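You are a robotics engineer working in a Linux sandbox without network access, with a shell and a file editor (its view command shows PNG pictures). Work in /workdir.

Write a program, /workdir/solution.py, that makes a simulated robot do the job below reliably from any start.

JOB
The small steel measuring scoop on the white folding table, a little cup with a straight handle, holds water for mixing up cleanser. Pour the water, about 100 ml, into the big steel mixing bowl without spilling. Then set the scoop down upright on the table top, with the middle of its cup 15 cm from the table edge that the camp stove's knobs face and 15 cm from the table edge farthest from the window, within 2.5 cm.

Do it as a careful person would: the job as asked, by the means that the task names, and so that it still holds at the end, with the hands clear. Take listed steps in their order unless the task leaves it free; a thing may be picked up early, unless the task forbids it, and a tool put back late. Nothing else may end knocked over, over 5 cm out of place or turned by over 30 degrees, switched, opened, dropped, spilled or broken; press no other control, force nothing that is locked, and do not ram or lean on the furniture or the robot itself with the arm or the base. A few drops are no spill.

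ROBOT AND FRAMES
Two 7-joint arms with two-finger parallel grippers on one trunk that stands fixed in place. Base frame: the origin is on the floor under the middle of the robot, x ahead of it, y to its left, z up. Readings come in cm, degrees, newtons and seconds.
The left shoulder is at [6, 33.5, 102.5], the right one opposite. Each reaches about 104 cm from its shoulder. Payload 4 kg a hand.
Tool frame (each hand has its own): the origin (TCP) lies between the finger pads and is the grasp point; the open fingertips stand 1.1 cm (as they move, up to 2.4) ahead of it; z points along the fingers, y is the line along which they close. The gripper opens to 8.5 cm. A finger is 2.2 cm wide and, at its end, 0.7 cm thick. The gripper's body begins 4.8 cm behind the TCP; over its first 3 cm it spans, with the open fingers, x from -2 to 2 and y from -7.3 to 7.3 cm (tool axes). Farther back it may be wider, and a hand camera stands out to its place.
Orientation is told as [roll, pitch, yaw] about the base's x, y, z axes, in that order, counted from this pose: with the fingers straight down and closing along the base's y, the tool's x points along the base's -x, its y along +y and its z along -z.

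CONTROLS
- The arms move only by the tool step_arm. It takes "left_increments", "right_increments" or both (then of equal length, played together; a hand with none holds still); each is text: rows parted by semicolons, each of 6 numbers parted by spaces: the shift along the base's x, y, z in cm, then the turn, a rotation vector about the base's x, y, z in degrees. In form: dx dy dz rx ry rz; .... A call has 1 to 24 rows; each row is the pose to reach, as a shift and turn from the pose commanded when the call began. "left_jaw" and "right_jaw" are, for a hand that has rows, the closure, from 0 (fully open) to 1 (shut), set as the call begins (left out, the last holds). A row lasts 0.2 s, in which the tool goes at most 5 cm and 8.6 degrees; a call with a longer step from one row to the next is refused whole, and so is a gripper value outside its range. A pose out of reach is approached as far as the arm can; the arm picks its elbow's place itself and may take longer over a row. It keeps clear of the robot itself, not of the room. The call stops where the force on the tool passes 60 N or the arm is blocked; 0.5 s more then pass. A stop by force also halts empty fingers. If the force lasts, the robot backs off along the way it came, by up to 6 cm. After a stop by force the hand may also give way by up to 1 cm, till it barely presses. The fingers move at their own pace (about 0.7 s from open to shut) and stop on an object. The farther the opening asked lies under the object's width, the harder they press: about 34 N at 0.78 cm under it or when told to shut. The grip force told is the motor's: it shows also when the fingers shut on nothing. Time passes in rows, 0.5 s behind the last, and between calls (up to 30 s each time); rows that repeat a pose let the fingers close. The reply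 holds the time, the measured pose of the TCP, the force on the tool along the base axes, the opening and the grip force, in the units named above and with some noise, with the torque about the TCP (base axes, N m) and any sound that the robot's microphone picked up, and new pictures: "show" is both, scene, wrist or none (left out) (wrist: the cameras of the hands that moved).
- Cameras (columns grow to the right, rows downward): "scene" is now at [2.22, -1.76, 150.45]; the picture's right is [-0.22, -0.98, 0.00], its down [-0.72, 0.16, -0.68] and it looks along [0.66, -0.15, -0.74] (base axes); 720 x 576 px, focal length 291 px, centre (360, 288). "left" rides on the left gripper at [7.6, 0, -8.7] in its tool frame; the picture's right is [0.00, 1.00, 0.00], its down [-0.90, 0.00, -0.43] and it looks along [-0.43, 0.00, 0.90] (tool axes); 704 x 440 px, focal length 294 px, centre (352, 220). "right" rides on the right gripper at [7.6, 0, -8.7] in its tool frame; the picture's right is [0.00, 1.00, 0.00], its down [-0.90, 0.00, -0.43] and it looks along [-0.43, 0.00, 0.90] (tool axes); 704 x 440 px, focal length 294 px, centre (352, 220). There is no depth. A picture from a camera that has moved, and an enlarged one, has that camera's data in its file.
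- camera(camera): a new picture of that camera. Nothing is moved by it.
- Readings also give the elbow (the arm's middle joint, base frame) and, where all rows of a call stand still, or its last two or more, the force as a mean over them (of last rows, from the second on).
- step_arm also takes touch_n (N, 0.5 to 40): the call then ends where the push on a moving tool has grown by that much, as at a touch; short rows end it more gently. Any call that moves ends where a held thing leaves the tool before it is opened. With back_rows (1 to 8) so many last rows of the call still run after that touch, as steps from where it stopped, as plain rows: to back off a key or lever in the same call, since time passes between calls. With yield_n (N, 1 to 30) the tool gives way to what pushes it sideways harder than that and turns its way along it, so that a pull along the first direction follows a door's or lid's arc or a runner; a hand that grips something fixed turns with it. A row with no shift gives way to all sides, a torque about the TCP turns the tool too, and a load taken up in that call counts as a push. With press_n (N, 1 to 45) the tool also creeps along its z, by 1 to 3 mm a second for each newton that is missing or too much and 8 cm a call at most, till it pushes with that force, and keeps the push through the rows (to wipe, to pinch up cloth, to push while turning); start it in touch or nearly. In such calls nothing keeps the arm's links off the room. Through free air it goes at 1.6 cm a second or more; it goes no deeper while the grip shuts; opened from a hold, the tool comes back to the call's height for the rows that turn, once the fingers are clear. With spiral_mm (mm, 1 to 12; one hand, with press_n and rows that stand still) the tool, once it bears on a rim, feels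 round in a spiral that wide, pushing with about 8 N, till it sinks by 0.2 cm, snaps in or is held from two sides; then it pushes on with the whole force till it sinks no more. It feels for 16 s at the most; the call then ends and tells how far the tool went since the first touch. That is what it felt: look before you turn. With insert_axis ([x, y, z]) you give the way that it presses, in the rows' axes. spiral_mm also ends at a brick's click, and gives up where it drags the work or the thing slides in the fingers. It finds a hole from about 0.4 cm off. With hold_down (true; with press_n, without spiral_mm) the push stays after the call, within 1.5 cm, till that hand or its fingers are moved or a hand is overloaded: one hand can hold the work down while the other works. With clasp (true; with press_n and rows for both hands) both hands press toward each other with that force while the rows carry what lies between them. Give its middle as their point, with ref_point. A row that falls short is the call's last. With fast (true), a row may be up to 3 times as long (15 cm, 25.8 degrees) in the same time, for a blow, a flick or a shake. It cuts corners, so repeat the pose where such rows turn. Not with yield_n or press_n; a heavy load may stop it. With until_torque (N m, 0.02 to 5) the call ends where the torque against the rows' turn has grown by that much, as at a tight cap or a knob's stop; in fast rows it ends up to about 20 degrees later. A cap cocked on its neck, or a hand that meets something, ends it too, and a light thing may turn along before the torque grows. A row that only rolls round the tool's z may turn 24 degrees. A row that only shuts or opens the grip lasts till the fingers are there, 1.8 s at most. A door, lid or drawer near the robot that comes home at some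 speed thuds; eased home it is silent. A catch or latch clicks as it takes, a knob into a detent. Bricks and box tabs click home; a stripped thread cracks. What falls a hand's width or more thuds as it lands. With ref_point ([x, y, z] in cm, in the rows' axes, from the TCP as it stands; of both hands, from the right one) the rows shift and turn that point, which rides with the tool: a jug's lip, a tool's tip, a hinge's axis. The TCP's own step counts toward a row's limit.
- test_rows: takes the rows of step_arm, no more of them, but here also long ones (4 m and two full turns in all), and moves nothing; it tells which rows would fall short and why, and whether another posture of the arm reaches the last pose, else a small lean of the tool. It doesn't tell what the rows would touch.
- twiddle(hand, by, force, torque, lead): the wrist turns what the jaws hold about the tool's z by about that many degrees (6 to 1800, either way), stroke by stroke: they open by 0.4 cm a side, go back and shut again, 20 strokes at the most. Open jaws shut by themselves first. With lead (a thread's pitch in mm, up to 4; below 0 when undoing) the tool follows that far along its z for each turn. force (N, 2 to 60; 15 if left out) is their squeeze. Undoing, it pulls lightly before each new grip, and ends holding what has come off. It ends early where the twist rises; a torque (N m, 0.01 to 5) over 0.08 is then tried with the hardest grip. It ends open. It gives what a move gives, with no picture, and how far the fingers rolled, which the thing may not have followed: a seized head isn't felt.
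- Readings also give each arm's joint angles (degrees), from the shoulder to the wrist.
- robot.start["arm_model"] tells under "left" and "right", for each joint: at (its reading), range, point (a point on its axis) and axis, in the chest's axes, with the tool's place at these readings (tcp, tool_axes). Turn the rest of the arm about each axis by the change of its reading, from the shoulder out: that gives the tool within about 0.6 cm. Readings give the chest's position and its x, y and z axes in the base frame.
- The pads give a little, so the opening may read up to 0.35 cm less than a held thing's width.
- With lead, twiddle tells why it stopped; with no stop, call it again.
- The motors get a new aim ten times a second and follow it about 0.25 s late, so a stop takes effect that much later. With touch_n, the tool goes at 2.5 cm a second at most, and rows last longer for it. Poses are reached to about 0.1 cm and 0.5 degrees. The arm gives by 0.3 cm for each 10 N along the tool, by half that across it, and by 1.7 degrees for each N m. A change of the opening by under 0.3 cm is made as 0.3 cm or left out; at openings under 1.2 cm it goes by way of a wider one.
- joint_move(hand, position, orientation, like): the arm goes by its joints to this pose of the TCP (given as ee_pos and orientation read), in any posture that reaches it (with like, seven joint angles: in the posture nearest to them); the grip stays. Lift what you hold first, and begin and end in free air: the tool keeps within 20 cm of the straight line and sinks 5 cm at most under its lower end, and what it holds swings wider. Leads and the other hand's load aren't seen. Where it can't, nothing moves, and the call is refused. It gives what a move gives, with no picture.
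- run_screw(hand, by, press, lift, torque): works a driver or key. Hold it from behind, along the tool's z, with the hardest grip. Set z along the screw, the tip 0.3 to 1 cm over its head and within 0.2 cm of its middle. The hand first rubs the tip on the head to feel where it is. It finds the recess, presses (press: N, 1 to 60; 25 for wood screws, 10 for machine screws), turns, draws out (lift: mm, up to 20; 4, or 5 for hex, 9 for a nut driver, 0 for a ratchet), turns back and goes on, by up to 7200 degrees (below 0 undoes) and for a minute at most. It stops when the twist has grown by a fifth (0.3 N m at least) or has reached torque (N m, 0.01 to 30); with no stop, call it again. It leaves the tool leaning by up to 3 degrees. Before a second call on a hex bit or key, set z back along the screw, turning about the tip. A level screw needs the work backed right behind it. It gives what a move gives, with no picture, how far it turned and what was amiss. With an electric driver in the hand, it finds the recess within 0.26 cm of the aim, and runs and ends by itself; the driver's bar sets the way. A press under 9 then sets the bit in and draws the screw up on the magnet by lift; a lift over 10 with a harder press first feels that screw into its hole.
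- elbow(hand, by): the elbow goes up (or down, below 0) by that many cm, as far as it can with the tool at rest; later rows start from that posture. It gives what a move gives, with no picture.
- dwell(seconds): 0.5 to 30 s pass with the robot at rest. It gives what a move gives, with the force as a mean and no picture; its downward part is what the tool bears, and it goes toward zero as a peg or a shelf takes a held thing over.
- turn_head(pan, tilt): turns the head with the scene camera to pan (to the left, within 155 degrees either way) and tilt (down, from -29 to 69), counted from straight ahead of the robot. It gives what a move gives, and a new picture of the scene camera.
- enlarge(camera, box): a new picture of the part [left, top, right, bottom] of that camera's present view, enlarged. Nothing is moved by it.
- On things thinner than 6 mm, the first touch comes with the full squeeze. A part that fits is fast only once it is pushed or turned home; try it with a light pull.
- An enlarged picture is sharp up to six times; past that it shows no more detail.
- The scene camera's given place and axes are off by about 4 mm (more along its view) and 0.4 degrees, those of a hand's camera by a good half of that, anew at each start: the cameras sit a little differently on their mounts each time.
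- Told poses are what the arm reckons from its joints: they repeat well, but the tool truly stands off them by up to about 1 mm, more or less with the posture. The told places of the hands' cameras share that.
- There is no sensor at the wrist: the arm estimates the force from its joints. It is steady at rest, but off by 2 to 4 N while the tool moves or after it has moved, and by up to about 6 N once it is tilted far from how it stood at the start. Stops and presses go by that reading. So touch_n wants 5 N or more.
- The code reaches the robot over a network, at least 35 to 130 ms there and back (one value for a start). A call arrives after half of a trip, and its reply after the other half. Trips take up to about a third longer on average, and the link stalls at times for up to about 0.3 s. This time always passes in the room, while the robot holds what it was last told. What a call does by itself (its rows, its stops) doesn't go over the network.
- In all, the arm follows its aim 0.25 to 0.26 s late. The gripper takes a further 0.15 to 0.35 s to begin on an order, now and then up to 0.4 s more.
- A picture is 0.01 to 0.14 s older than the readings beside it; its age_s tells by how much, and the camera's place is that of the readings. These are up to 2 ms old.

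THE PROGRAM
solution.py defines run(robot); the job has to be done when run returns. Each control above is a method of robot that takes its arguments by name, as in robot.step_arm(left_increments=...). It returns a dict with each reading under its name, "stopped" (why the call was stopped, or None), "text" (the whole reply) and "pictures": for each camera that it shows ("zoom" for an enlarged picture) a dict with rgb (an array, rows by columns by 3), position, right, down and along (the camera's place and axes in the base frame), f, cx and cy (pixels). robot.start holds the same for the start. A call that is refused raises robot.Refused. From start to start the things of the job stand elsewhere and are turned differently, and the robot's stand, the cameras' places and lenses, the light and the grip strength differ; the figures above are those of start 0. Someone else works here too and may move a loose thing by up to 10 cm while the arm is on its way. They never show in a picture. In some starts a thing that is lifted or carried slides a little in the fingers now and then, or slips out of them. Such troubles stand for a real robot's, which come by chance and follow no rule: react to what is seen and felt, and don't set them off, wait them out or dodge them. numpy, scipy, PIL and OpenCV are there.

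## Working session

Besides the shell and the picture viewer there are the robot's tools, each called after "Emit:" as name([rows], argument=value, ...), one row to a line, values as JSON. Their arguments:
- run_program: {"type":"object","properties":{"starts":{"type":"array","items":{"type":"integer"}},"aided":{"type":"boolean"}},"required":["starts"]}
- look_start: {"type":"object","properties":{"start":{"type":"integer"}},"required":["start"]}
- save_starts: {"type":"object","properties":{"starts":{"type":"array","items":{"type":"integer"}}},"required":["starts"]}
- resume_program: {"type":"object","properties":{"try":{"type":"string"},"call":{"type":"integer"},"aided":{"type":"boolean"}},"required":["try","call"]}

Start 0 reads:
t: 0.0
left_ee_pos: [42.45, 17.64, 115.2]
left_orientation: [0.0, 0.0, 0.0]
left_force: [0.0, 0.0, 0.0]
left_wrist_torque: [0.0, 0.0, 0.0]
left_gripper_width: 8.53
left_grasp_force: 0.0
left_joint angles: [-1.5, 13.8, -33.0, 73.5, 7.5, 94.8, 149.9]
left_elbow: [15.7, 33.9, 143.39]
right_ee_pos: [47.04, -27.26, 105.02]
right_orientation: [0.0, 0.0, 0.0]
right_force: [0.0, 0.0, 0.0]
right_wrist_torque: [0.0, 0.0, 0.0]
right_gripper_width: 8.53
right_grasp_force: 0.0
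right_joint angles: [-37.0, 31.1, -73.2, 86.8, 29.8, 84.1, 143.1]
right_elbow: [22.31, -46.5, 138.8]
chest position: [0.01, -0.0, 102.48]
chest axes: [[1.0, 0.0004, 0.0], [-0.0004, 1.0, 0.0], [0.0, 0.0, 1.0]]
head pan, tilt: [-12.7, 47.4]
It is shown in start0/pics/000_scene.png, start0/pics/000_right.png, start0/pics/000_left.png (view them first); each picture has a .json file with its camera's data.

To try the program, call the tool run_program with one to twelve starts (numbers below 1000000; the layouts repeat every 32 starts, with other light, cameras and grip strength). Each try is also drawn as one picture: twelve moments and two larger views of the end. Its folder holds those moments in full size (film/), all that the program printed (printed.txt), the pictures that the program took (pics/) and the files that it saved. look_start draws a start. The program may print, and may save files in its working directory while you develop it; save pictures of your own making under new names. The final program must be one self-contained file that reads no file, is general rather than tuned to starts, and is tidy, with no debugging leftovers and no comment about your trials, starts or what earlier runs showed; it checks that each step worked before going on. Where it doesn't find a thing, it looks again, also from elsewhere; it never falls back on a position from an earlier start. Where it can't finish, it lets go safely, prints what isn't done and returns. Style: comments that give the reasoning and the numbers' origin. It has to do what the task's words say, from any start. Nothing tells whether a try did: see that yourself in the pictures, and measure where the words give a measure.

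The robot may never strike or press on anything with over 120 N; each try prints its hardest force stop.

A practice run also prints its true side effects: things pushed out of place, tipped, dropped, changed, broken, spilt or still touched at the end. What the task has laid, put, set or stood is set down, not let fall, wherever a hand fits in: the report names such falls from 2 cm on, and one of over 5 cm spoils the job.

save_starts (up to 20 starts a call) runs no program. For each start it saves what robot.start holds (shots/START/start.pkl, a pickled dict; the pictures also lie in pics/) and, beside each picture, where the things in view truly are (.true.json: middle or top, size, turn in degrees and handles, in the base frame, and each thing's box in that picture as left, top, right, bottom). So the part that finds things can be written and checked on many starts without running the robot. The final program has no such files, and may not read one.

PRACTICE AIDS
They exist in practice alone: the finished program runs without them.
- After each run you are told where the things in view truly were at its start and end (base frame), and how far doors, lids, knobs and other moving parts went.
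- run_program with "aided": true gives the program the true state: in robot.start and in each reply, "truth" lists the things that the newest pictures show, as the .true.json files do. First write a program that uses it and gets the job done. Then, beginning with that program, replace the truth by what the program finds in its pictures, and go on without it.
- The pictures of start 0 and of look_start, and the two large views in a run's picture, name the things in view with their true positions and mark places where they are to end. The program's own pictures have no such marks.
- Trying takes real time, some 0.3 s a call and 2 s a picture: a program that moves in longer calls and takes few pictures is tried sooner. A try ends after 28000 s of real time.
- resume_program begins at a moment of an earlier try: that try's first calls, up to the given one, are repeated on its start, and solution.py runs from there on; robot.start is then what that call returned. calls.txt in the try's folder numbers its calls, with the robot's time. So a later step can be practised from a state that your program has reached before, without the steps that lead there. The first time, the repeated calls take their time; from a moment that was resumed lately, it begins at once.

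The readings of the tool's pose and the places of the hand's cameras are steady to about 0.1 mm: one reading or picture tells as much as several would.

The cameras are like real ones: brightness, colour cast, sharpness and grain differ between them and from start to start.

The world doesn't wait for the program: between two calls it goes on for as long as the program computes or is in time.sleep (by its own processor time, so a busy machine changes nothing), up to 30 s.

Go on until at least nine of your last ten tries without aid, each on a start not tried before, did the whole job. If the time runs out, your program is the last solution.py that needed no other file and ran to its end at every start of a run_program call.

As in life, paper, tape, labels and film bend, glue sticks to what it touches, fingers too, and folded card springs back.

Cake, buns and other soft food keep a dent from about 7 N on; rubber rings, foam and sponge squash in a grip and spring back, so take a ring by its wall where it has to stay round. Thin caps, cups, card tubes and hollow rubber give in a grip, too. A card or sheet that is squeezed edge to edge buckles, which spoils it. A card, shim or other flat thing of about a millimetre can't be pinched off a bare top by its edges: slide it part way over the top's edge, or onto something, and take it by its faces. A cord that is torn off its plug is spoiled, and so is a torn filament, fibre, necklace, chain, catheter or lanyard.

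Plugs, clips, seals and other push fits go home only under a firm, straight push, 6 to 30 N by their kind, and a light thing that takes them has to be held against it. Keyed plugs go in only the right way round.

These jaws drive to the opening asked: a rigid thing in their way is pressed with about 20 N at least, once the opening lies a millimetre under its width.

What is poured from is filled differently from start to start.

```bash
cd /workdir; ls -laR . | head -50; for f in start0/pics/*.json; do echo $f; cat $f; echo; done; nproc; free -g; python3 -V; python3 -c "import cv2, scipy, numpy; print(cv2.__version__, scipy.__version__, numpy.__version__)"; pip list 2>/dev/null
```

```text
.:
total 16
drwxr-xr-x  4 agent agent 4096 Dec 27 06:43 .
drwxr-xr-x 22 root  root  4096 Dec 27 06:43 ..
drwxr-xr-x  2 agent agent 4096 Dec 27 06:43 pics
drwxr-xr-x  3 agent agent 4096 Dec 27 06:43 start0

./pics:
total 8
drwxr-xr-x 2 agent agent 4096 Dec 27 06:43 .
drwxr-xr-x 4 agent agent 4096 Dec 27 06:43 ..

./start0:
total 12
drwxr-xr-x 3 agent agent 4096 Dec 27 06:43 .
drwxr-xr-x 4 agent agent 4096 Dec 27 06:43 ..
drwxr-xr-x 2 agent agent 4096 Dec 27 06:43 pics

./start0/pics:
total 1516
drwxr-xr-x 2 agent agent   4096 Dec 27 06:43 .
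drwxr-xr-x 3 agent agent   4096 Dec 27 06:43 ..
-rw-r--r-- 1 agent agent    193 Jan  1  1970 000_left.json
-rw-r--r-- 1 agent agent 526288 Jan  1  1970 000_left.png
-rw-r--r-- 1 agent agent    192 Jan  1  1970 000_right.json
-rw-r--r-- 1 agent agent 386390 Jan  1  1970 000_right.png
-rw-r--r-- 1 agent agent    196 Jan  1  1970 000_scene.json
-rw-r--r-- 1 agent agent 610642 Jan  1  1970 000_scene.png
start0/pics/000_left.json
{"position": [34.87, 17.73, 123.83], "right": [0.0003, 1.0, 0.0005], "down": [0.9034, -0.0004, 0.4288], "along": [0.4288, 0.0003, -0.9034], "f": 293.8, "cx": 352.0, "cy": 220.0, "age_s": 0.047}
start0/pics/000_right.json
{"position": [39.56, -27.27, 113.77], "right": [-0.0, 1.0, 0.0004], "down": [0.9031, -0.0001, 0.4295], "along": [0.4295, 0.0003, -0.9031], "f": 293.8, "cx": 352.0, "cy": 220.0, "age_s": 0.043}
start0/pics/000_scene.json
{"position": [2.22, -1.76, 150.45], "right": [-0.2191, -0.9757, 0.0], "down": [-0.7187, 0.1614, -0.6763], "along": [0.6599, -0.1482, -0.7366], "f": 291.1, "cx": 360.0, "cy": 288.0, "age_s": 0.025}
2
               total        used        free      shared  buff/cache   available
Mem:               3           0           3           0           0           3
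Swap:              0           0           0
Python 3.13.15
4.12.0 1.16.1 2.3.5
```

View /workdir/start0/pics/000_scene.png

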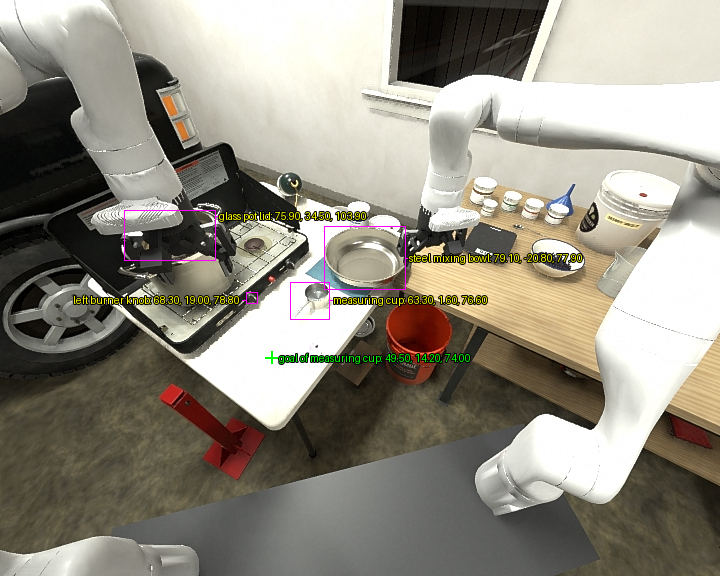

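View /workdir/start0/pics/000_right.png

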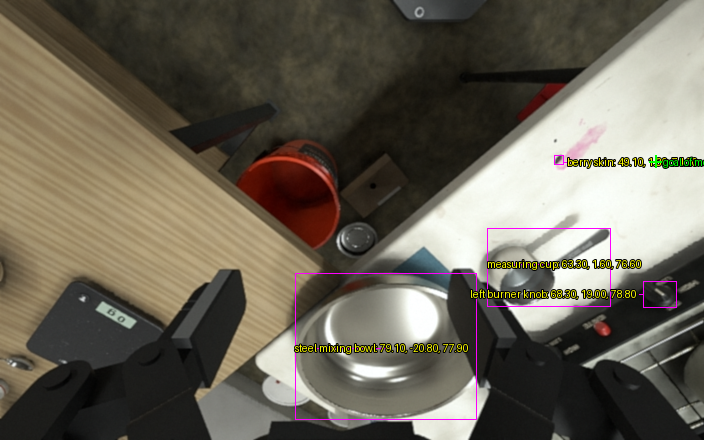

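View /workdir/start0/pics/000_left.png

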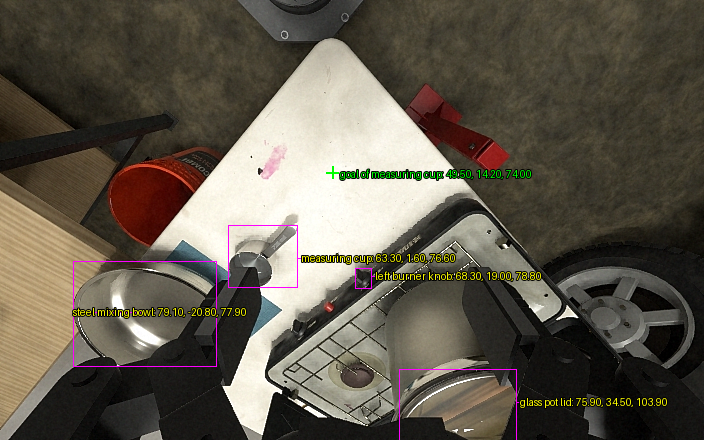

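Emit:
save_starts(starts=[0,1,2,3,4,5,6,7,8,9,10,11,12,13,14,15,16,17,18,19])

```text
shots/0: start.pkl, pics/000_scene.true.json, pics/000_right.true.json, pics/000_left.true.json
shots/1: start.pkl, pics/000_scene.true.json, pics/000_right.true.json, pics/000_left.true.json
shots/2: start.pkl, pics/000_scene.true.json, pics/000_right.true.json, pics/000_left.true.json
shots/3: start.pkl, pics/000_scene.true.json, pics/000_right.true.json, pics/000_left.true.json
shots/4: start.pkl, pics/000_scene.true.json, pics/000_right.true.json, pics/000_left.true.json
shots/5: start.pkl, pics/000_scene.true.json, pics/000_right.true.json, pics/000_left.true.json
shots/6: start.pkl, pics/000_scene.true.json, pics/000_right.true.json, pics/000_left.true.json
shots/7: start.pkl, pics/000_scene.true.json, pics/000_right.true.json, pics/000_left.true.json
shots/8: start.pkl, pics/000_scene.true.json, pics/000_right.true.json, pics/000_left.true.json
shots/9: start.pkl, pics/000_scene.true.json, pics/000_right.true.json, pics/000_left.true.json
shots/10: start.pkl, pics/000_scene.true.json, pics/000_right.true.json, pics/000_left.true.json
shots/11: start.pkl, pics/000_scene.true.json, pics/000_right.true.json, pics/000_left.true.json
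shots/12: start.pkl, pics/000_scene.true.json, pics/000_right.true.json, pics/000_left.true.json
shots/13: start.pkl, pics/000_scene.true.json, pics/000_right.true.json, pics/000_left.true.json
shots/14: start.pkl, pics/000_scene.true.json, pics/000_right.true.json, pics/000_left.true.json
shots/15: start.pkl, pics/000_scene.true.json, pics/000_right.true.json, pics/000_left.true.json
shots/16: start.pkl, pics/000_scene.true.json, pics/000_right.true.json, pics/000_left.true.json
shots/17: start.pkl, pics/000_scene.true.json, pics/000_right.true.json, pics/000_left.true.json
shots/18: start.pkl, pics/000_scene.true.json, pics/000_right.true.json, pics/000_left.true.json
shots/19: start.pkl, pics/000_scene.true.json, pics/000_right.true.json, pics/000_left.true.json
```

```bash
cd /workdir; ls -R shots/0; cat shots/0/pics/*.true.json; python3 -c "
import pickle
s=pickle.load(open('shots/0/start.pkl','rb'))
for k,v in s.items():
    if k=='pictures':
        for c,p in v.items(): print(c,{a:(b.shape if hasattr(b,'shape') and b.ndim>1 else b) for a,b in p.items()})
    else: print(k,repr(v))
"
```

```text
shots/0:
pics
start.pkl

shots/0/pics:
000_left.json
000_left.png
000_left.true.json
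000_right.json
000_right.png
000_right.true.json
000_scene.json
000_scene.png
000_scene.true.json
{"time_s": 0.0, "things": [{"name": "measuring cup", "centre": [63.3, 1.6, 76.6], "size": [16.5, 7.8, 5.2], "yaw": 135.0, "tilt": 0, "foot_top_z": [74.0, 79.2], "handles": [[59.9, 5.0, 79.0]], "box": [228, 225, 297, 287]}, {"name": "steel mixing bowl", "centre": [79.1, -20.8, 77.9], "size": [28.6, 28.6, 7.6], "yaw": -45.0, "tilt": 0, "foot_top_z": [74.0, 81.7], "box": [73, 261, 216, 366]}, {"name": "glass pot lid", "centre": [75.9, 34.5, 103.9], "size": [23.0, 23.0, 6.5], "yaw": -97.0, "tilt": 0, "foot_top_z": [100.6, 107.2], "handles": [[75.9, 34.5, 106.5]], "box": [399, 369, 516, 440]}, {"name": "berry skin", "centre": [49.1, 1.3, 74.2], "size": [1.6, 1.0, 0.4], "yaw": -5.0, "tilt": 4, "foot_top_z": [73.9, 74.5]}, {"name": "left burner knob", "centre": [68.3, 19.0, 78.8], "handles": [[67.8, 18.5, 78.8]], "moves": "turns", "axis": [-0.71, -0.71, 0.0], "pivot": [68.9, 19.6, 78.8], "now": 0.0, "shut_open": [0.0, 160.0], "box": [355, 268, 371, 288]}]}{"time_s": 0.0, "things": [{"name": "measuring cup", "centre": [63.3, 1.6, 76.6], "size": [16.5, 7.8, 5.2], "yaw": 135.0, "tilt": 0, "foot_top_z": [74.0, 79.2], "handles": [[59.9, 5.0, 79.0]], "box": [487, 228, 610, 306]}, {"name": "steel mixing bowl", "centre": [79.1, -20.8, 77.9], "size": [28.6, 28.6, 7.6], "yaw": -45.0, "tilt": 0, "foot_top_z": [74.0, 81.7], "box": [295, 273, 476, 419]}, {"name": "glass pot lid", "centre": [75.9, 34.5, 103.9], "size": [23.0, 23.0, 6.5], "yaw": -97.0, "tilt": 0, "foot_top_z": [100.6, 107.2], "handles": [[75.9, 34.5, 106.5]]}, {"name": "berry skin", "centre": [49.1, 1.3, 74.2], "size": [1.6, 1.0, 0.4], "yaw": -5.0, "tilt": 4, "foot_top_z": [73.9, 74.5], "box": [554, 155, 563, 164]}, {"name": "left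 burner knob", "centre": [68.3, 19.0, 78.8], "handles": [[67.8, 18.5, 78.8]], "moves": "turns", "axis": [-0.71, -0.71, 0.0], "pivot": [68.9, 19.6, 78.8], "now": 0.0, "shut_open": [0.0, 160.0], "box": [643, 281, 676, 307]}]}{"time_s": 0.0, "things": [{"name": "measuring cup", "centre": [63.3, 1.6, 76.6], "size": [16.5, 7.8, 5.2], "yaw": 135.0, "tilt": 0, "foot_top_z": [74.0, 79.2], "handles": [[59.9, 5.0, 79.0]], "box": [290, 282, 329, 319]}, {"name": "steel mixing bowl", "centre": [79.1, -20.8, 77.9], "size": [28.6, 28.6, 7.6], "yaw": -45.0, "tilt": 0, "foot_top_z": [74.0, 81.7], "box": [324, 226, 405, 289]}, {"name": "glass pot lid", "centre": [75.9, 34.5, 103.9], "size": [23.0, 23.0, 6.5], "yaw": -97.0, "tilt": 0, "foot_top_z": [100.6, 107.2], "handles": [[75.9, 34.5, 106.5]], "box": [124, 210, 215, 260]}, {"name": "berry skin", "centre": [49.1, 1.3, 74.2], "size": [1.6, 1.0, 0.4], "yaw": -5.0, "tilt": 4, "foot_top_z": [73.9, 74.5]}, {"name": "left burner knob", "centre": [68.3, 19.0, 78.8], "handles": [[67.8, 18.5, 78.8]], "moves": "turns", "axis": [-0.71, -0.71, 0.0], "pivot": [68.9, 19.6, 78.8], "now": 0.0, "shut_open": [0.0, 160.0], "box": [246, 292, 257, 303]}]}stopped None
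text 't: 0.0\nleft_ee_pos: [42.45, 17.64, 115.2]\nleft_orientation: [0.0, 0.0, 0.0]\nleft_force: [0.0, 0.0, 0.0]\nleft_wrist_torque: [0.0, 0.0, 0.0]\nleft_gripper_width: 8.53\nleft_grasp_force: 0.0\nleft_joint angles: [-1.5, 13.8, -33.0, 73.5, 7.5, 94.8, 149.9]\nleft_elbow: [15.7, 33.9, 143.39]\nright_ee_pos: [47.04, -27.26, 105.02]\nright_orientation: [0.0, 0.0, 0.0]\nright_force: [0.0, 0.0, 0.0]\nright_wrist_torque: [0.0, 0.0, 0.0]\nright_gripper_width: 8.53\nright_grasp_force: 0.0\nright_joint angles: [-37.0, 31.1, -73.2, 86.8, 29.8, 84.1, 143.1]\nright_elbow: [22.31, -46.5, 138.8]\nchest position: [0.01, -0.0, 102.48]\nchest axes: [[1.0, 0.0004, 0.0], [-0.0004, 1.0, 0.0], [0.0, 0.0, 1.0]]\nhead pan, tilt: [-12.7, 47.4]'
t 0.0
left_ee_pos [42.45, 17.64, 115.2]
left_orientation [0.0, 0.0, 0.0]
left_force [0.0, 0.0, 0.0]
left_wrist_torque [0.0, 0.0, 0.0]
left_gripper_width 8.53
left_grasp_force 0.0
left_joint angles [-1.5, 13.8, -33.0, 73.5, 7.5, 94.8, 149.9]
left_elbow [15.7, 33.9, 143.39]
right_ee_pos [47.04, -27.26, 105.02]
right_orientation [0.0, 0.0, 0.0]
right_force [0.0, 0.0, 0.0]
right_wrist_torque [0.0, 0.0, 0.0]
right_gripper_width 8.53
right_grasp_force 0.0
right_joint angles [-37.0, 31.1, -73.2, 86.8, 29.8, 84.1, 143.1]
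right_elbow [22.31, -46.5, 138.8]
chest position [0.01, -0.0, 102.48]
chest axes [[1.0, 0.0004, 0.0], [-0.0004, 1.0, 0.0], [0.0, 0.0, 1.0]]
head pan, tilt [-12.7, 47.4]
scene {'position': array([  2.22,  -1.76, 150.45]), 'right': array([-0.2191, -0.9757,  0.    ]), 'down': array([-0.7187,  0.1614, -0.6763]), 'along': array([ 0.6599, -0.1482, -0.7366]), 'f': 291.1, 'cx': 360.0, 'cy': 288.0, 'age_s': 0.025, 'rgb': (576, 720, 3)}
right {'position': array([ 39.56, -27.27, 113.77]), 'right': array([-0.e+00,  1.e+00,  4.e-04]), 'down': array([ 9.031e-01, -1.000e-04,  4.295e-01]), 'along': array([ 4.295e-01,  3.000e-04, -9.031e-01]), 'f': 293.8, 'cx': 352.0, 'cy': 220.0, 'age_s': 0.043, 'rgb': (440, 704, 3)}
left {'position': array([ 34.87,  17.73, 123.83]), 'right': array([3.e-04, 1.e+00, 5.e-04]), 'down': array([ 9.034e-01, -4.000e-04,  4.288e-01]), 'along': array([ 4.288e-01,  3.000e-04, -9.034e-01]), 'f': 293.8, 'cx': 352.0, 'cy': 220.0, 'age_s': 0.047, 'rgb': (440, 704, 3)}
arm_model {'left': {'at': [-1.53, 13.84, -33.02, 73.48, 7.51, 94.83, 149.93], 'range': [[-175.0, 175.0], [-126.0, 126.0], [-175.0, 175.0], [2.0, 145.0], [-175.0, 175.0], [-117.0, 117.0], [-175.0, 175.0]], 'point': [[6.0, 33.0, -12.84], [5.99, 33.54, 0.0], [11.0, 34.31, 20.43], [15.71, 33.9, 40.94], [33.36, 22.94, 42.77], [42.48, 17.63, 43.65], [42.46, 17.62, 26.91]], 'axis': [[0.0, 0.0, -1.0], [-0.0266, 0.9996, 0.0], [0.2392, 0.0064, 0.971], [0.5066, 0.8523, -0.1304], [0.8621, -0.4997, 0.0838], [0.5015, 0.8652, -0.0001], [-0.0005, 0.0002, -1.0]], 'slides': [False, False, False, False, False, False, False], 'tcp': [42.46, 17.62, 12.7], 'tool_axes': [[-1.0, 0.0004, 0.0005], [0.0004, 1.0, 0.0002], [-0.0005, 0.0002, -1.0]]}, 'right': {'at': [-37.0, 31.06, -73.19, 86.83, 29.78, 84.13, 143.08], 'range': [[-175.0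, 175.0], [-126.0, 126.0], [-175.0, 175.0], [2.0, 145.0], [-175.0, 175.0], [-117.0, 117.0], [-175.0, 175.0]], 'point': [[6.0, -33.0, -12.84], [5.68, -33.43, 0.0], [13.96, -40.47, 18.02], [22.32, -46.54, 36.36], [38.6, -33.63, 34.56], [47.02, -27.29, 33.48], [47.02, -27.27, 16.74]], 'axis': [[0.0, 0.0, 1.0], [0.6018, 0.7986, 0.0], [-0.412, 0.3105, -0.8566], [-0.4809, 0.7244, 0.4939], [-0.7956, -0.5973, 0.1015], [-0.6004, 0.7997, -0.0002], [-0.0008, -0.0003, 1.0]], 'slides': [False, False, False, False, False, False, False], 'tcp': [47.03, -27.27, 2.53], 'tool_axes': [[-1.0, 0.0003, -0.0008], [0.0003, 1.0, 0.0003], [0.0008, 0.0003, -1.0]]}}
```

```bash
cd /workdir; mkdir -p dev; cat > dev/summ.py <<'E'
import pickle, json, glob, os, numpy as np
for d in sorted(glob.glob('shots/*'), key=lambda s:int(s.split('/')[1])):
    s=pickle.load(open(d+'/start.pkl','rb'))
    T={}
    for f in glob.glob(d+'/pics/*.true.json'):
        for t in json.load(open(f))['things']: T[t['name']]=t
    c=T.get('measuring cup'); b=T.get('steel mixing bowl'); k=T.get('left burner knob')
    print(d.split('/')[1], 'cup',c and (c['centre'],c['yaw'],c['size'],c['handles'],c['foot_top_z']),'bowl',b and (b['centre'],b['size'],b['yaw']),'knob',k and (k['centre'],k['axis']))
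    print('     L',s['left_ee_pos'],s['left_orientation'],'R',s['right_ee_pos'],s['right_orientation'],'head',s['head pan, tilt'],s['pictures']['scene']['position'],s['pictures']['scene']['f'],s['pictures']['left']['f'],s['chest position'], [n for n in T if n not in('measuring cup','steel mixing bowl','left burner knob')])
E
python3 dev/summ.py
cat > dev/mont.py <<'E'
import sys, cv2, numpy as np
def mont(files,out,cols=3,scale=1.0,labels=None):
    ims=[cv2.imread(f) if isinstance(f,str) else f for f in files]
    ims=[cv2.resize(i,None,fx=scale,fy=scale,interpolation=cv2.INTER_AREA if scale<1 else cv2.INTER_CUBIC) for i in ims]
    h=max(i.shape[0] for i in ims); w=max(i.shape[1] for i in ims)
    rows=(len(ims)+cols-1)//cols
    M=np.zeros((rows*h,cols*w,3),np.uint8)
    for n,i in enumerate(ims):
        r,c=divmod(n,cols); M[r*h:r*h+i.shape[0],c*w:c*w+i.shape[1]]=i
        if labels: cv2.putText(M,str(labels[n]),(c*w+5,r*h+22),0,0.7,(0,255,255),2)
    cv2.imwrite(out,M)
if __name__=='__main__':
    mont(sys.argv[4:],sys.argv[1],int(sys.argv[2]),float(sys.argv[3]),[f[-28:] for f in sys.argv[4:]])
E
python3 dev/mont.py dev/m1.png 3 0.9 shots/{1,2,3,4,5,6,7,8,9}/pics/000_scene.png
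```

```text
0 cup ([63.3, 1.6, 76.6], 135.0, [16.5, 7.8, 5.2], [[59.9, 5.0, 79.0]], [74.0, 79.2]) bowl ([79.1, -20.8, 77.9], [28.6, 28.6, 7.6], -45.0) knob ([68.3, 19.0, 78.8], [-0.71, -0.71, 0.0])
     L [42.45, 17.64, 115.2] [0.0, 0.0, 0.0] R [47.04, -27.26, 105.02] [0.0, 0.0, 0.0] head [-12.7, 47.4] [  2.22  -1.76 150.45] 291.1 293.8 [0.01, -0.0, 102.48] ['glass pot lid', 'berry skin']
1 cup ([64.5, 10.4, 76.6], 135.0, [16.5, 7.8, 5.2], [[61.0, 13.8, 79.0]], [74.0, 79.2]) bowl ([84.2, -19.7, 77.9], [28.6, 28.6, 7.6], 49.0) knob ([71.8, 15.4, 78.8], [-0.71, -0.71, 0.0])
     L [43.01, 16.22, 106.58] [0.0, 0.0, 0.1] R [43.48, -14.95, 104.79] [0.0, 0.0, 0.1] head [-17.4, 53.9] [  1.46  -2.2  149.58] 348.6 293.8 [0.02, -0.01, 102.47] ['berry skin', 'glass pot lid', 'stock pot', 'left wind shield']
2 cup ([39.4, 14.5, 76.6], 135.0, [16.5, 7.8, 5.2], [[35.9, 18.0, 79.0]], [74.0, 79.2]) bowl ([72.1, -11.3, 77.9], [28.6, 28.6, 7.6], -35.0) knob ([64.8, 22.5, 78.8], [-0.71, -0.71, 0.0])
     L [45.13, 30.26, 112.47] [0.0, 0.0, 0.0] R [42.7, -17.01, 113.49] [0.0, 0.0, 0.1] head [-8.2, 47.9] [  2.29  -1.14 150.38] 281.8 293.8 [-0.01, 0.02, 102.49] ['glass pot lid', 'stock pot', 'left wind shield', 'igniter button']
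3 cup ([51.7, 10.5, 76.6], 135.0, [16.5, 7.8, 5.2], [[48.3, 13.9, 79.0]], [74.0, 79.2]) bowl ([79.1, -20.8, 77.9], [28.6, 28.6, 7.6], -45.0) knob ([68.3, 19.0, 78.8], [-0.71, -0.71, 0.0])
     L [43.56, 14.67, 111.18] [0.0, 0.1, 0.0] R [43.69, -14.17, 112.2] [0.1, 0.0, 0.0] head [-11.5, 48.6] [  2.15  -1.58 150.29] 337.6 293.8 [0.0, -0.01, 102.46] ['glass pot lid', 'berry skin', 'stock pot', 'igniter button']
4 cup ([47.7, 4.8, 76.6], 135.0, [16.5, 7.8, 5.2], [[44.3, 8.2, 79.0]], [74.0, 79.2]) bowl ([70.4, -19.7, 77.9], [28.6, 28.6, 7.6], -141.0) knob ([64.8, 15.4, 78.8], [-0.71, -0.71, 0.0])
     L [42.37, 18.04, 107.15] [0.0, 0.1, 0.1] R [41.8, -19.12, 108.11] [0.0, 0.1, 0.1] head [0.5, 50.9] [2.1000e+00 7.0000e-02 1.4998e+02] 371.7 293.8 [0.0, -0.01, 102.48] ['glass pot lid', 'stock pot', 'berry skin', 'left wind shield', 'igniter button', 'stove grate']
5 cup ([42.0, 11.0, 76.6], 135.0, [16.5, 7.8, 5.2], [[38.6, 14.4, 79.0]], [74.0, 79.2]) bowl ([71.5, -12.9, 77.9], [28.6, 28.6, 7.6], -42.0) knob ([68.3, 19.0, 78.8], [-0.71, -0.71, 0.0])
     L [47.28, 26.96, 105.14] [-0.2, 0.0, 0.3] R [43.49, -14.91, 109.6] [0.1, -0.1, 0.1] head [-5.0, 57.6] [  1.37  -0.61 149.11] 322.4 293.8 [-0.0, -0.01, 102.49] ['glass pot lid', 'stock pot', 'left wind shield', 'berry skin', 'igniter button', 'stove grate', 'camp stove']
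6 cup ([57.8, -5.5, 76.6], 135.0, [16.5, 7.8, 5.2], [[54.4, -2.0, 79.0]], [74.0, 79.2]) bowl ([78.1, -24.1, 77.9], [28.6, 28.6, 7.6], -38.0) knob ([68.3, 11.9, 78.8], [-0.71, -0.71, 0.0])
     L [43.12, 15.99, 109.33] [0.0, 0.0, 0.1] R [44.28, -31.5, 107.23] [0.1, -0.1, 0.1] head [-7.5, 45.9] [  2.47  -1.07 150.67] 303.8 293.8 [-0.0, 0.01, 102.5] ['glass pot lid', 'stock pot', 'left wind shield', 'berry skin']
7 cup ([53.4, -5.8, 76.6], 135.0, [16.5, 7.8, 5.2], [[49.9, -2.4, 79.0]], [74.0, 79.2]) bowl ([75.6, -17.3, 77.9], [28.6, 28.6, 7.6], -45.0) knob ([64.8, 22.5, 78.8], [-0.71, -0.71, 0.0])
     L [42.05, 18.59, 108.49] [0.0, 0.0, 0.1] R [40.38, -21.98, 111.65] [0.0, 0.0, 0.0] head [-1.1, 55.7] [ 1.6100e+00 -1.4000e-01  1.4935e+02] 349.4 293.8 [0.0, 0.02, 102.47] ['glass pot lid', 'berry skin', 'stock pot', 'igniter button']
8 cup ([71.4, 9.2, 76.6], 135.0, [16.5, 7.8, 5.2], [[68.0, 12.7, 79.0]], [74.0, 79.2]) bowl ([82.7, -24.4, 77.9], [28.6, 28.6, 7.6], -45.0) knob ([71.8, 15.4, 78.8], [-0.71, -0.71, 0.0])
     L [43.38, 15.22, 107.2] [-0.1, -0.1, 0.0] R [42.51, -17.65, 110.95] [0.0, -0.2, 0.1] head [-17.7, 47.8] [  2.    -2.42 150.39] 324.9 293.8 [0.01, 0.0, 102.49] ['berry skin', 'glass pot lid', 'stock pot', 'left wind shield']
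9 cup ([55.5, -5.4, 76.6], 135.0, [16.5, 7.8, 5.2], [[52.0, -2.0, 79.0]], [74.0, 79.2]) bowl ([77.0, -21.5, 77.9], [28.6, 28.6, 7.6], -44.0) knob ([64.8, 15.4, 78.8], [-0.71, -0.71, 0.0])
     L [42.62, 17.2, 111.96] [0.0, 0.0, 0.1] R [42.2, -18.3, 108.06] [0.0, 0.0, 0.1] head [-23.1, 60.4] [  0.55  -2.63 148.78] 322.0 293.8 [-0.01, 0.0, 102.48] ['glass pot lid', 'berry skin', 'stock pot', 'left wind shield', 'igniter button']
10 cup ([65.7, 1.6, 76.6], 135.0, [16.5, 7.8, 5.2], [[62.3, 5.0, 79.0]], [74.0, 79.2]) bowl ([75.6, -24.4, 77.9], [28.6, 28.6, 7.6], -45.0) knob ([64.8, 15.4, 78.8], [-0.71, -0.71, 0.0])
     L [44.74, 10.64, 110.44] [0.0, 0.0, 0.0] R [40.12, -22.52, 109.26] [0.0, 0.0, -0.1] head [-22.8, 56.4] [  0.98  -2.77 149.27] 348.0 293.8 [0.01, -0.0, 102.49] ['glass pot lid', 'berry skin', 'stock pot', 'igniter button']
11 cup ([52.4, 12.6, 76.6], 135.0, [16.5, 7.8, 5.2], [[48.9, 16.0, 79.0]], [74.0, 79.2]) bowl ([75.5, -17.2, 77.9], [28.6, 28.6, 7.6], -50.0) knob ([68.3, 19.0, 78.8], [-0.71, -0.71, 0.0])
     L [43.1, 16.09, 112.27] [0.0, 0.0, 0.0] R [43.75, -14.31, 104.95] [0.0, 0.0, 0.0] head [-15.4, 49.0] [  1.99  -2.09 150.24] 282.4 293.8 [-0.01, 0.0, 102.49] ['berry skin', 'glass pot lid', 'stock pot']
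12 cup ([70.7, 2.0, 76.6], 135.0, [16.5, 7.8, 5.2], [[67.2, 5.4, 79.0]], [74.0, 79.2]) bowl ([86.2, -20.9, 77.9], [28.6, 28.6, 7.6], -45.0) knob ([75.4, 18.9, 78.8], [-0.71, -0.71, 0.0])
     L [48.52, 24.41, 107.28] [0.1, 0.0, 0.0] R [43.39, -15.22, 111.21] [0.0, 0.0, 0.0] head [-5.2, 52.3] [  1.92  -0.69 149.79] 334.3 293.8 [-0.0, 0.0, 102.49] ['glass pot lid', 'left wind shield', 'stock pot', 'berry skin']
13 cup ([58.8, -0.4, 76.6], 135.0, [16.5, 7.8, 5.2], [[55.4, 3.1, 79.0]], [74.0, 79.2]) bowl ([79.1, -13.8, 77.9], [28.6, 28.6, 7.6], -45.0) knob ([68.3, 26.0, 78.8], [-0.71, -0.71, 0.0])
     L [41.9, 19.14, 112.24] [0.0, -0.1, 0.1] R [43.25, -15.7, 114.91] [0.0, 0.0, 0.0] head [-9.5, 57.5] [  1.31  -1.15 149.12] 333.3 293.8 [-0.02, -0.01, 102.48] ['berry skin', 'glass pot lid']
14 cup ([60.4, 13.0, 76.6], 135.0, [16.5, 7.8, 5.2], [[57.0, 16.4, 79.0]], [74.0, 79.2]) bowl ([72.9, -11.5, 77.9], [28.6, 28.6, 7.6], 134.0) knob ([64.8, 22.5, 78.8], [-0.71, -0.71, 0.0])
     L [41.02, 20.76, 111.93] [0.0, 0.0, 0.0] R [43.59, -14.63, 109.24] [0.0, 0.0, 0.0] head [8.4, 55.7] [  1.52   1.04 149.35] 335.0 293.8 [-0.01, 0.01, 102.49] ['glass pot lid', 'berry skin', 'stock pot', 'igniter button']
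15 cup ([70.6, 1.7, 76.6], 135.0, [16.5, 7.8, 5.2], [[67.2, 5.1, 79.0]], [74.0, 79.2]) bowl ([86.2, -20.8, 77.9], [28.6, 28.6, 7.6], -45.0) knob ([75.4, 19.0, 78.8], [-0.71, -0.71, 0.0])
     L [44.0, 13.48, 105.9] [0.1, -0.1, -0.2] R [41.3, -20.21, 109.2] [0.0, 0.1, 0.0] head [-3.2, 51.5] [  2.03  -0.43 149.9 ] 301.1 293.8 [0.02, -0.0, 102.48] ['berry skin', 'glass pot lid']
16 cup ([56.7, 0.6, 76.6], 135.0, [16.5, 7.8, 5.2], [[53.2, 4.1, 79.0]], [74.0, 79.2]) bowl ([79.1, -20.8, 77.9], [28.6, 28.6, 7.6], -45.0) knob ([68.3, 19.0, 78.8], [-0.71, -0.71, 0.0])
     L [43.34, 15.23, 109.33] [0.0, 0.0, 0.0] R [42.14, -18.4, 107.18] [0.0, 0.0, 0.1] head [3.3, 55.8] [  1.59   0.42 149.34] 323.0 293.8 [0.01, -0.0, 102.46] ['berry skin', 'glass pot lid', 'stock pot', 'igniter button']
17 cup ([56.8, 13.4, 76.6], 135.0, [16.5, 7.8, 5.2], [[53.3, 16.9, 79.0]], [74.0, 79.2]) bowl ([75.6, -24.4, 77.9], [28.6, 28.6, 7.6], -45.0) knob ([64.8, 15.4, 78.8], [-0.71, -0.71, 0.0])
     L [41.4, 20.15, 110.51] [0.0, 0.1, 0.0] R [42.98, -16.4, 111.53] [0.0, 0.0, 0.1] head [-16.8, 57.5] [  1.11  -2.02 149.13] 322.2 293.8 [0.02, -0.01, 102.47] ['glass pot lid', 'stock pot', 'berry skin', 'left wind shield', 'igniter button']
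18 cup ([45.7, 12.7, 76.6], 135.0, [16.5, 7.8, 5.2], [[42.3, 16.1, 79.0]], [74.0, 79.2]) bowl ([81.3, -15.7, 77.9], [28.6, 28.6, 7.6], -55.0) knob None
     L [41.85, 19.05, 114.61] [0.0, 0.0, 0.0] R [41.79, -19.27, 109.71] [0.0, 0.0, 0.0] head [5.0, 55.1] [  1.65   0.63 149.43] 345.5 293.8 [0.0, -0.0, 102.49] []
19 cup ([57.0, 10.7, 76.6], 135.0, [16.5, 7.8, 5.2], [[53.5, 14.1, 79.0]], [74.0, 79.2]) bowl ([79.1, -20.8, 77.9], [28.6, 28.6, 7.6], -45.0) knob ([68.3, 19.0, 78.8], [-0.71, -0.71, 0.0])
     L [43.3, 15.45, 110.15] [0.0, 0.0, 0.0] R [44.05, -13.3, 106.96] [0.0, 0.0, 0.0] head [-12.9, 56.9] [  1.3   -1.58 149.21] 274.9 293.8 [-0.01, -0.01, 102.46] ['berry skin', 'glass pot lid', 'stock pot', 'igniter button']
```

View /workdir/dev/m1.png

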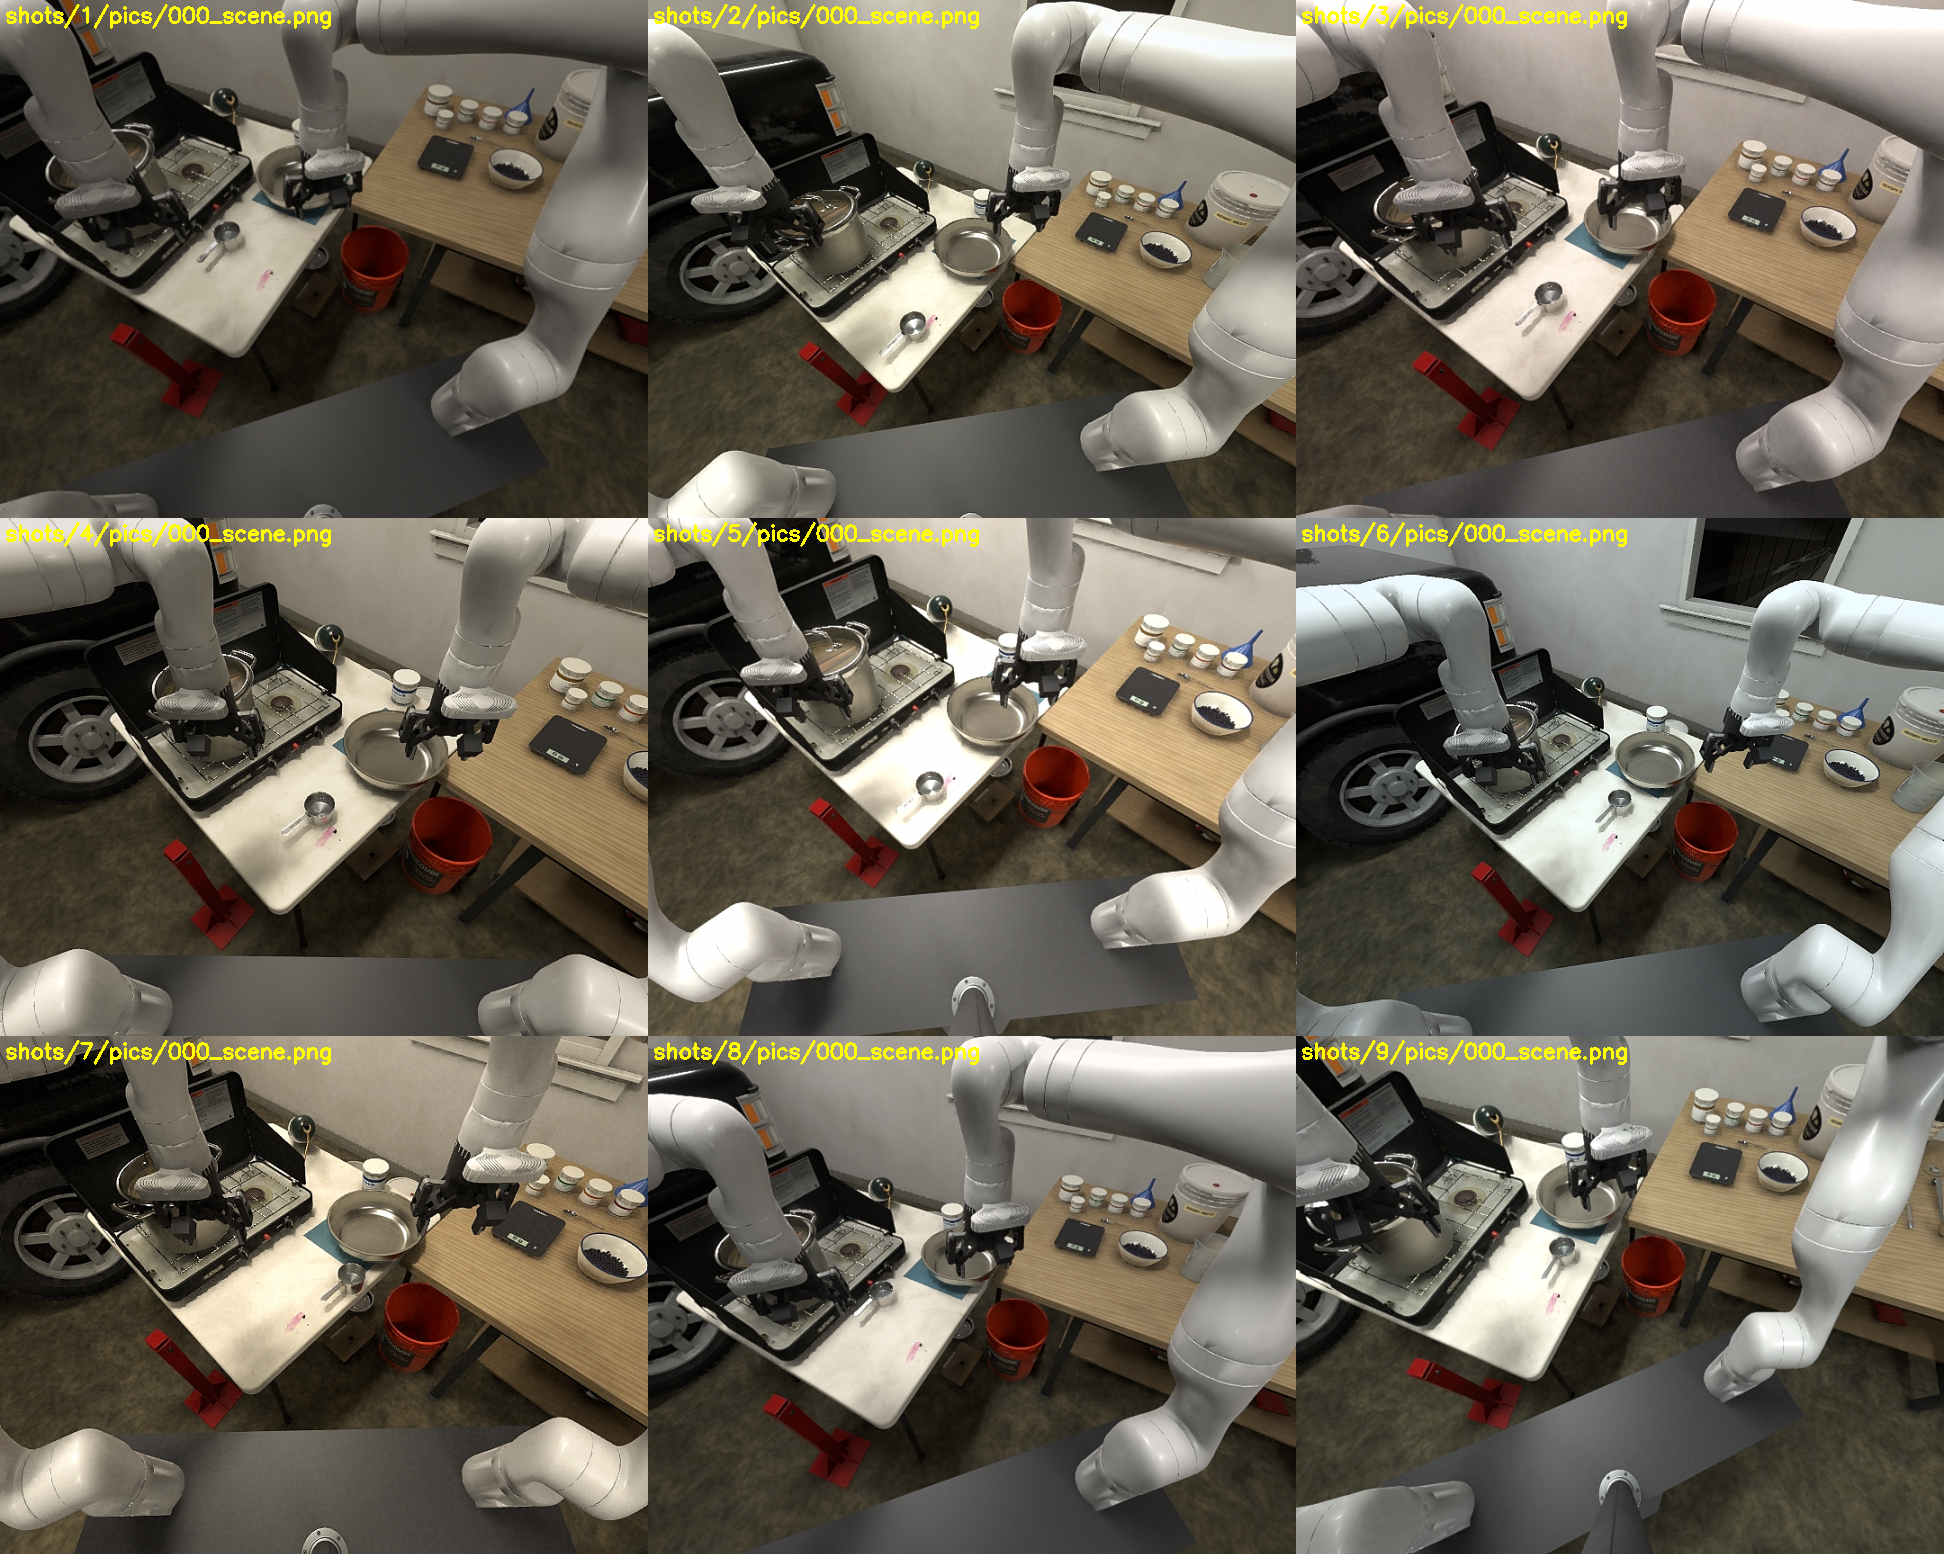

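```bash
cd /workdir; python3 dev/mont.py dev/m2.png 3 0.9 shots/{1,2,3,4,5,6}/pics/000_{left,right}.png
```

```text
(no output)
```

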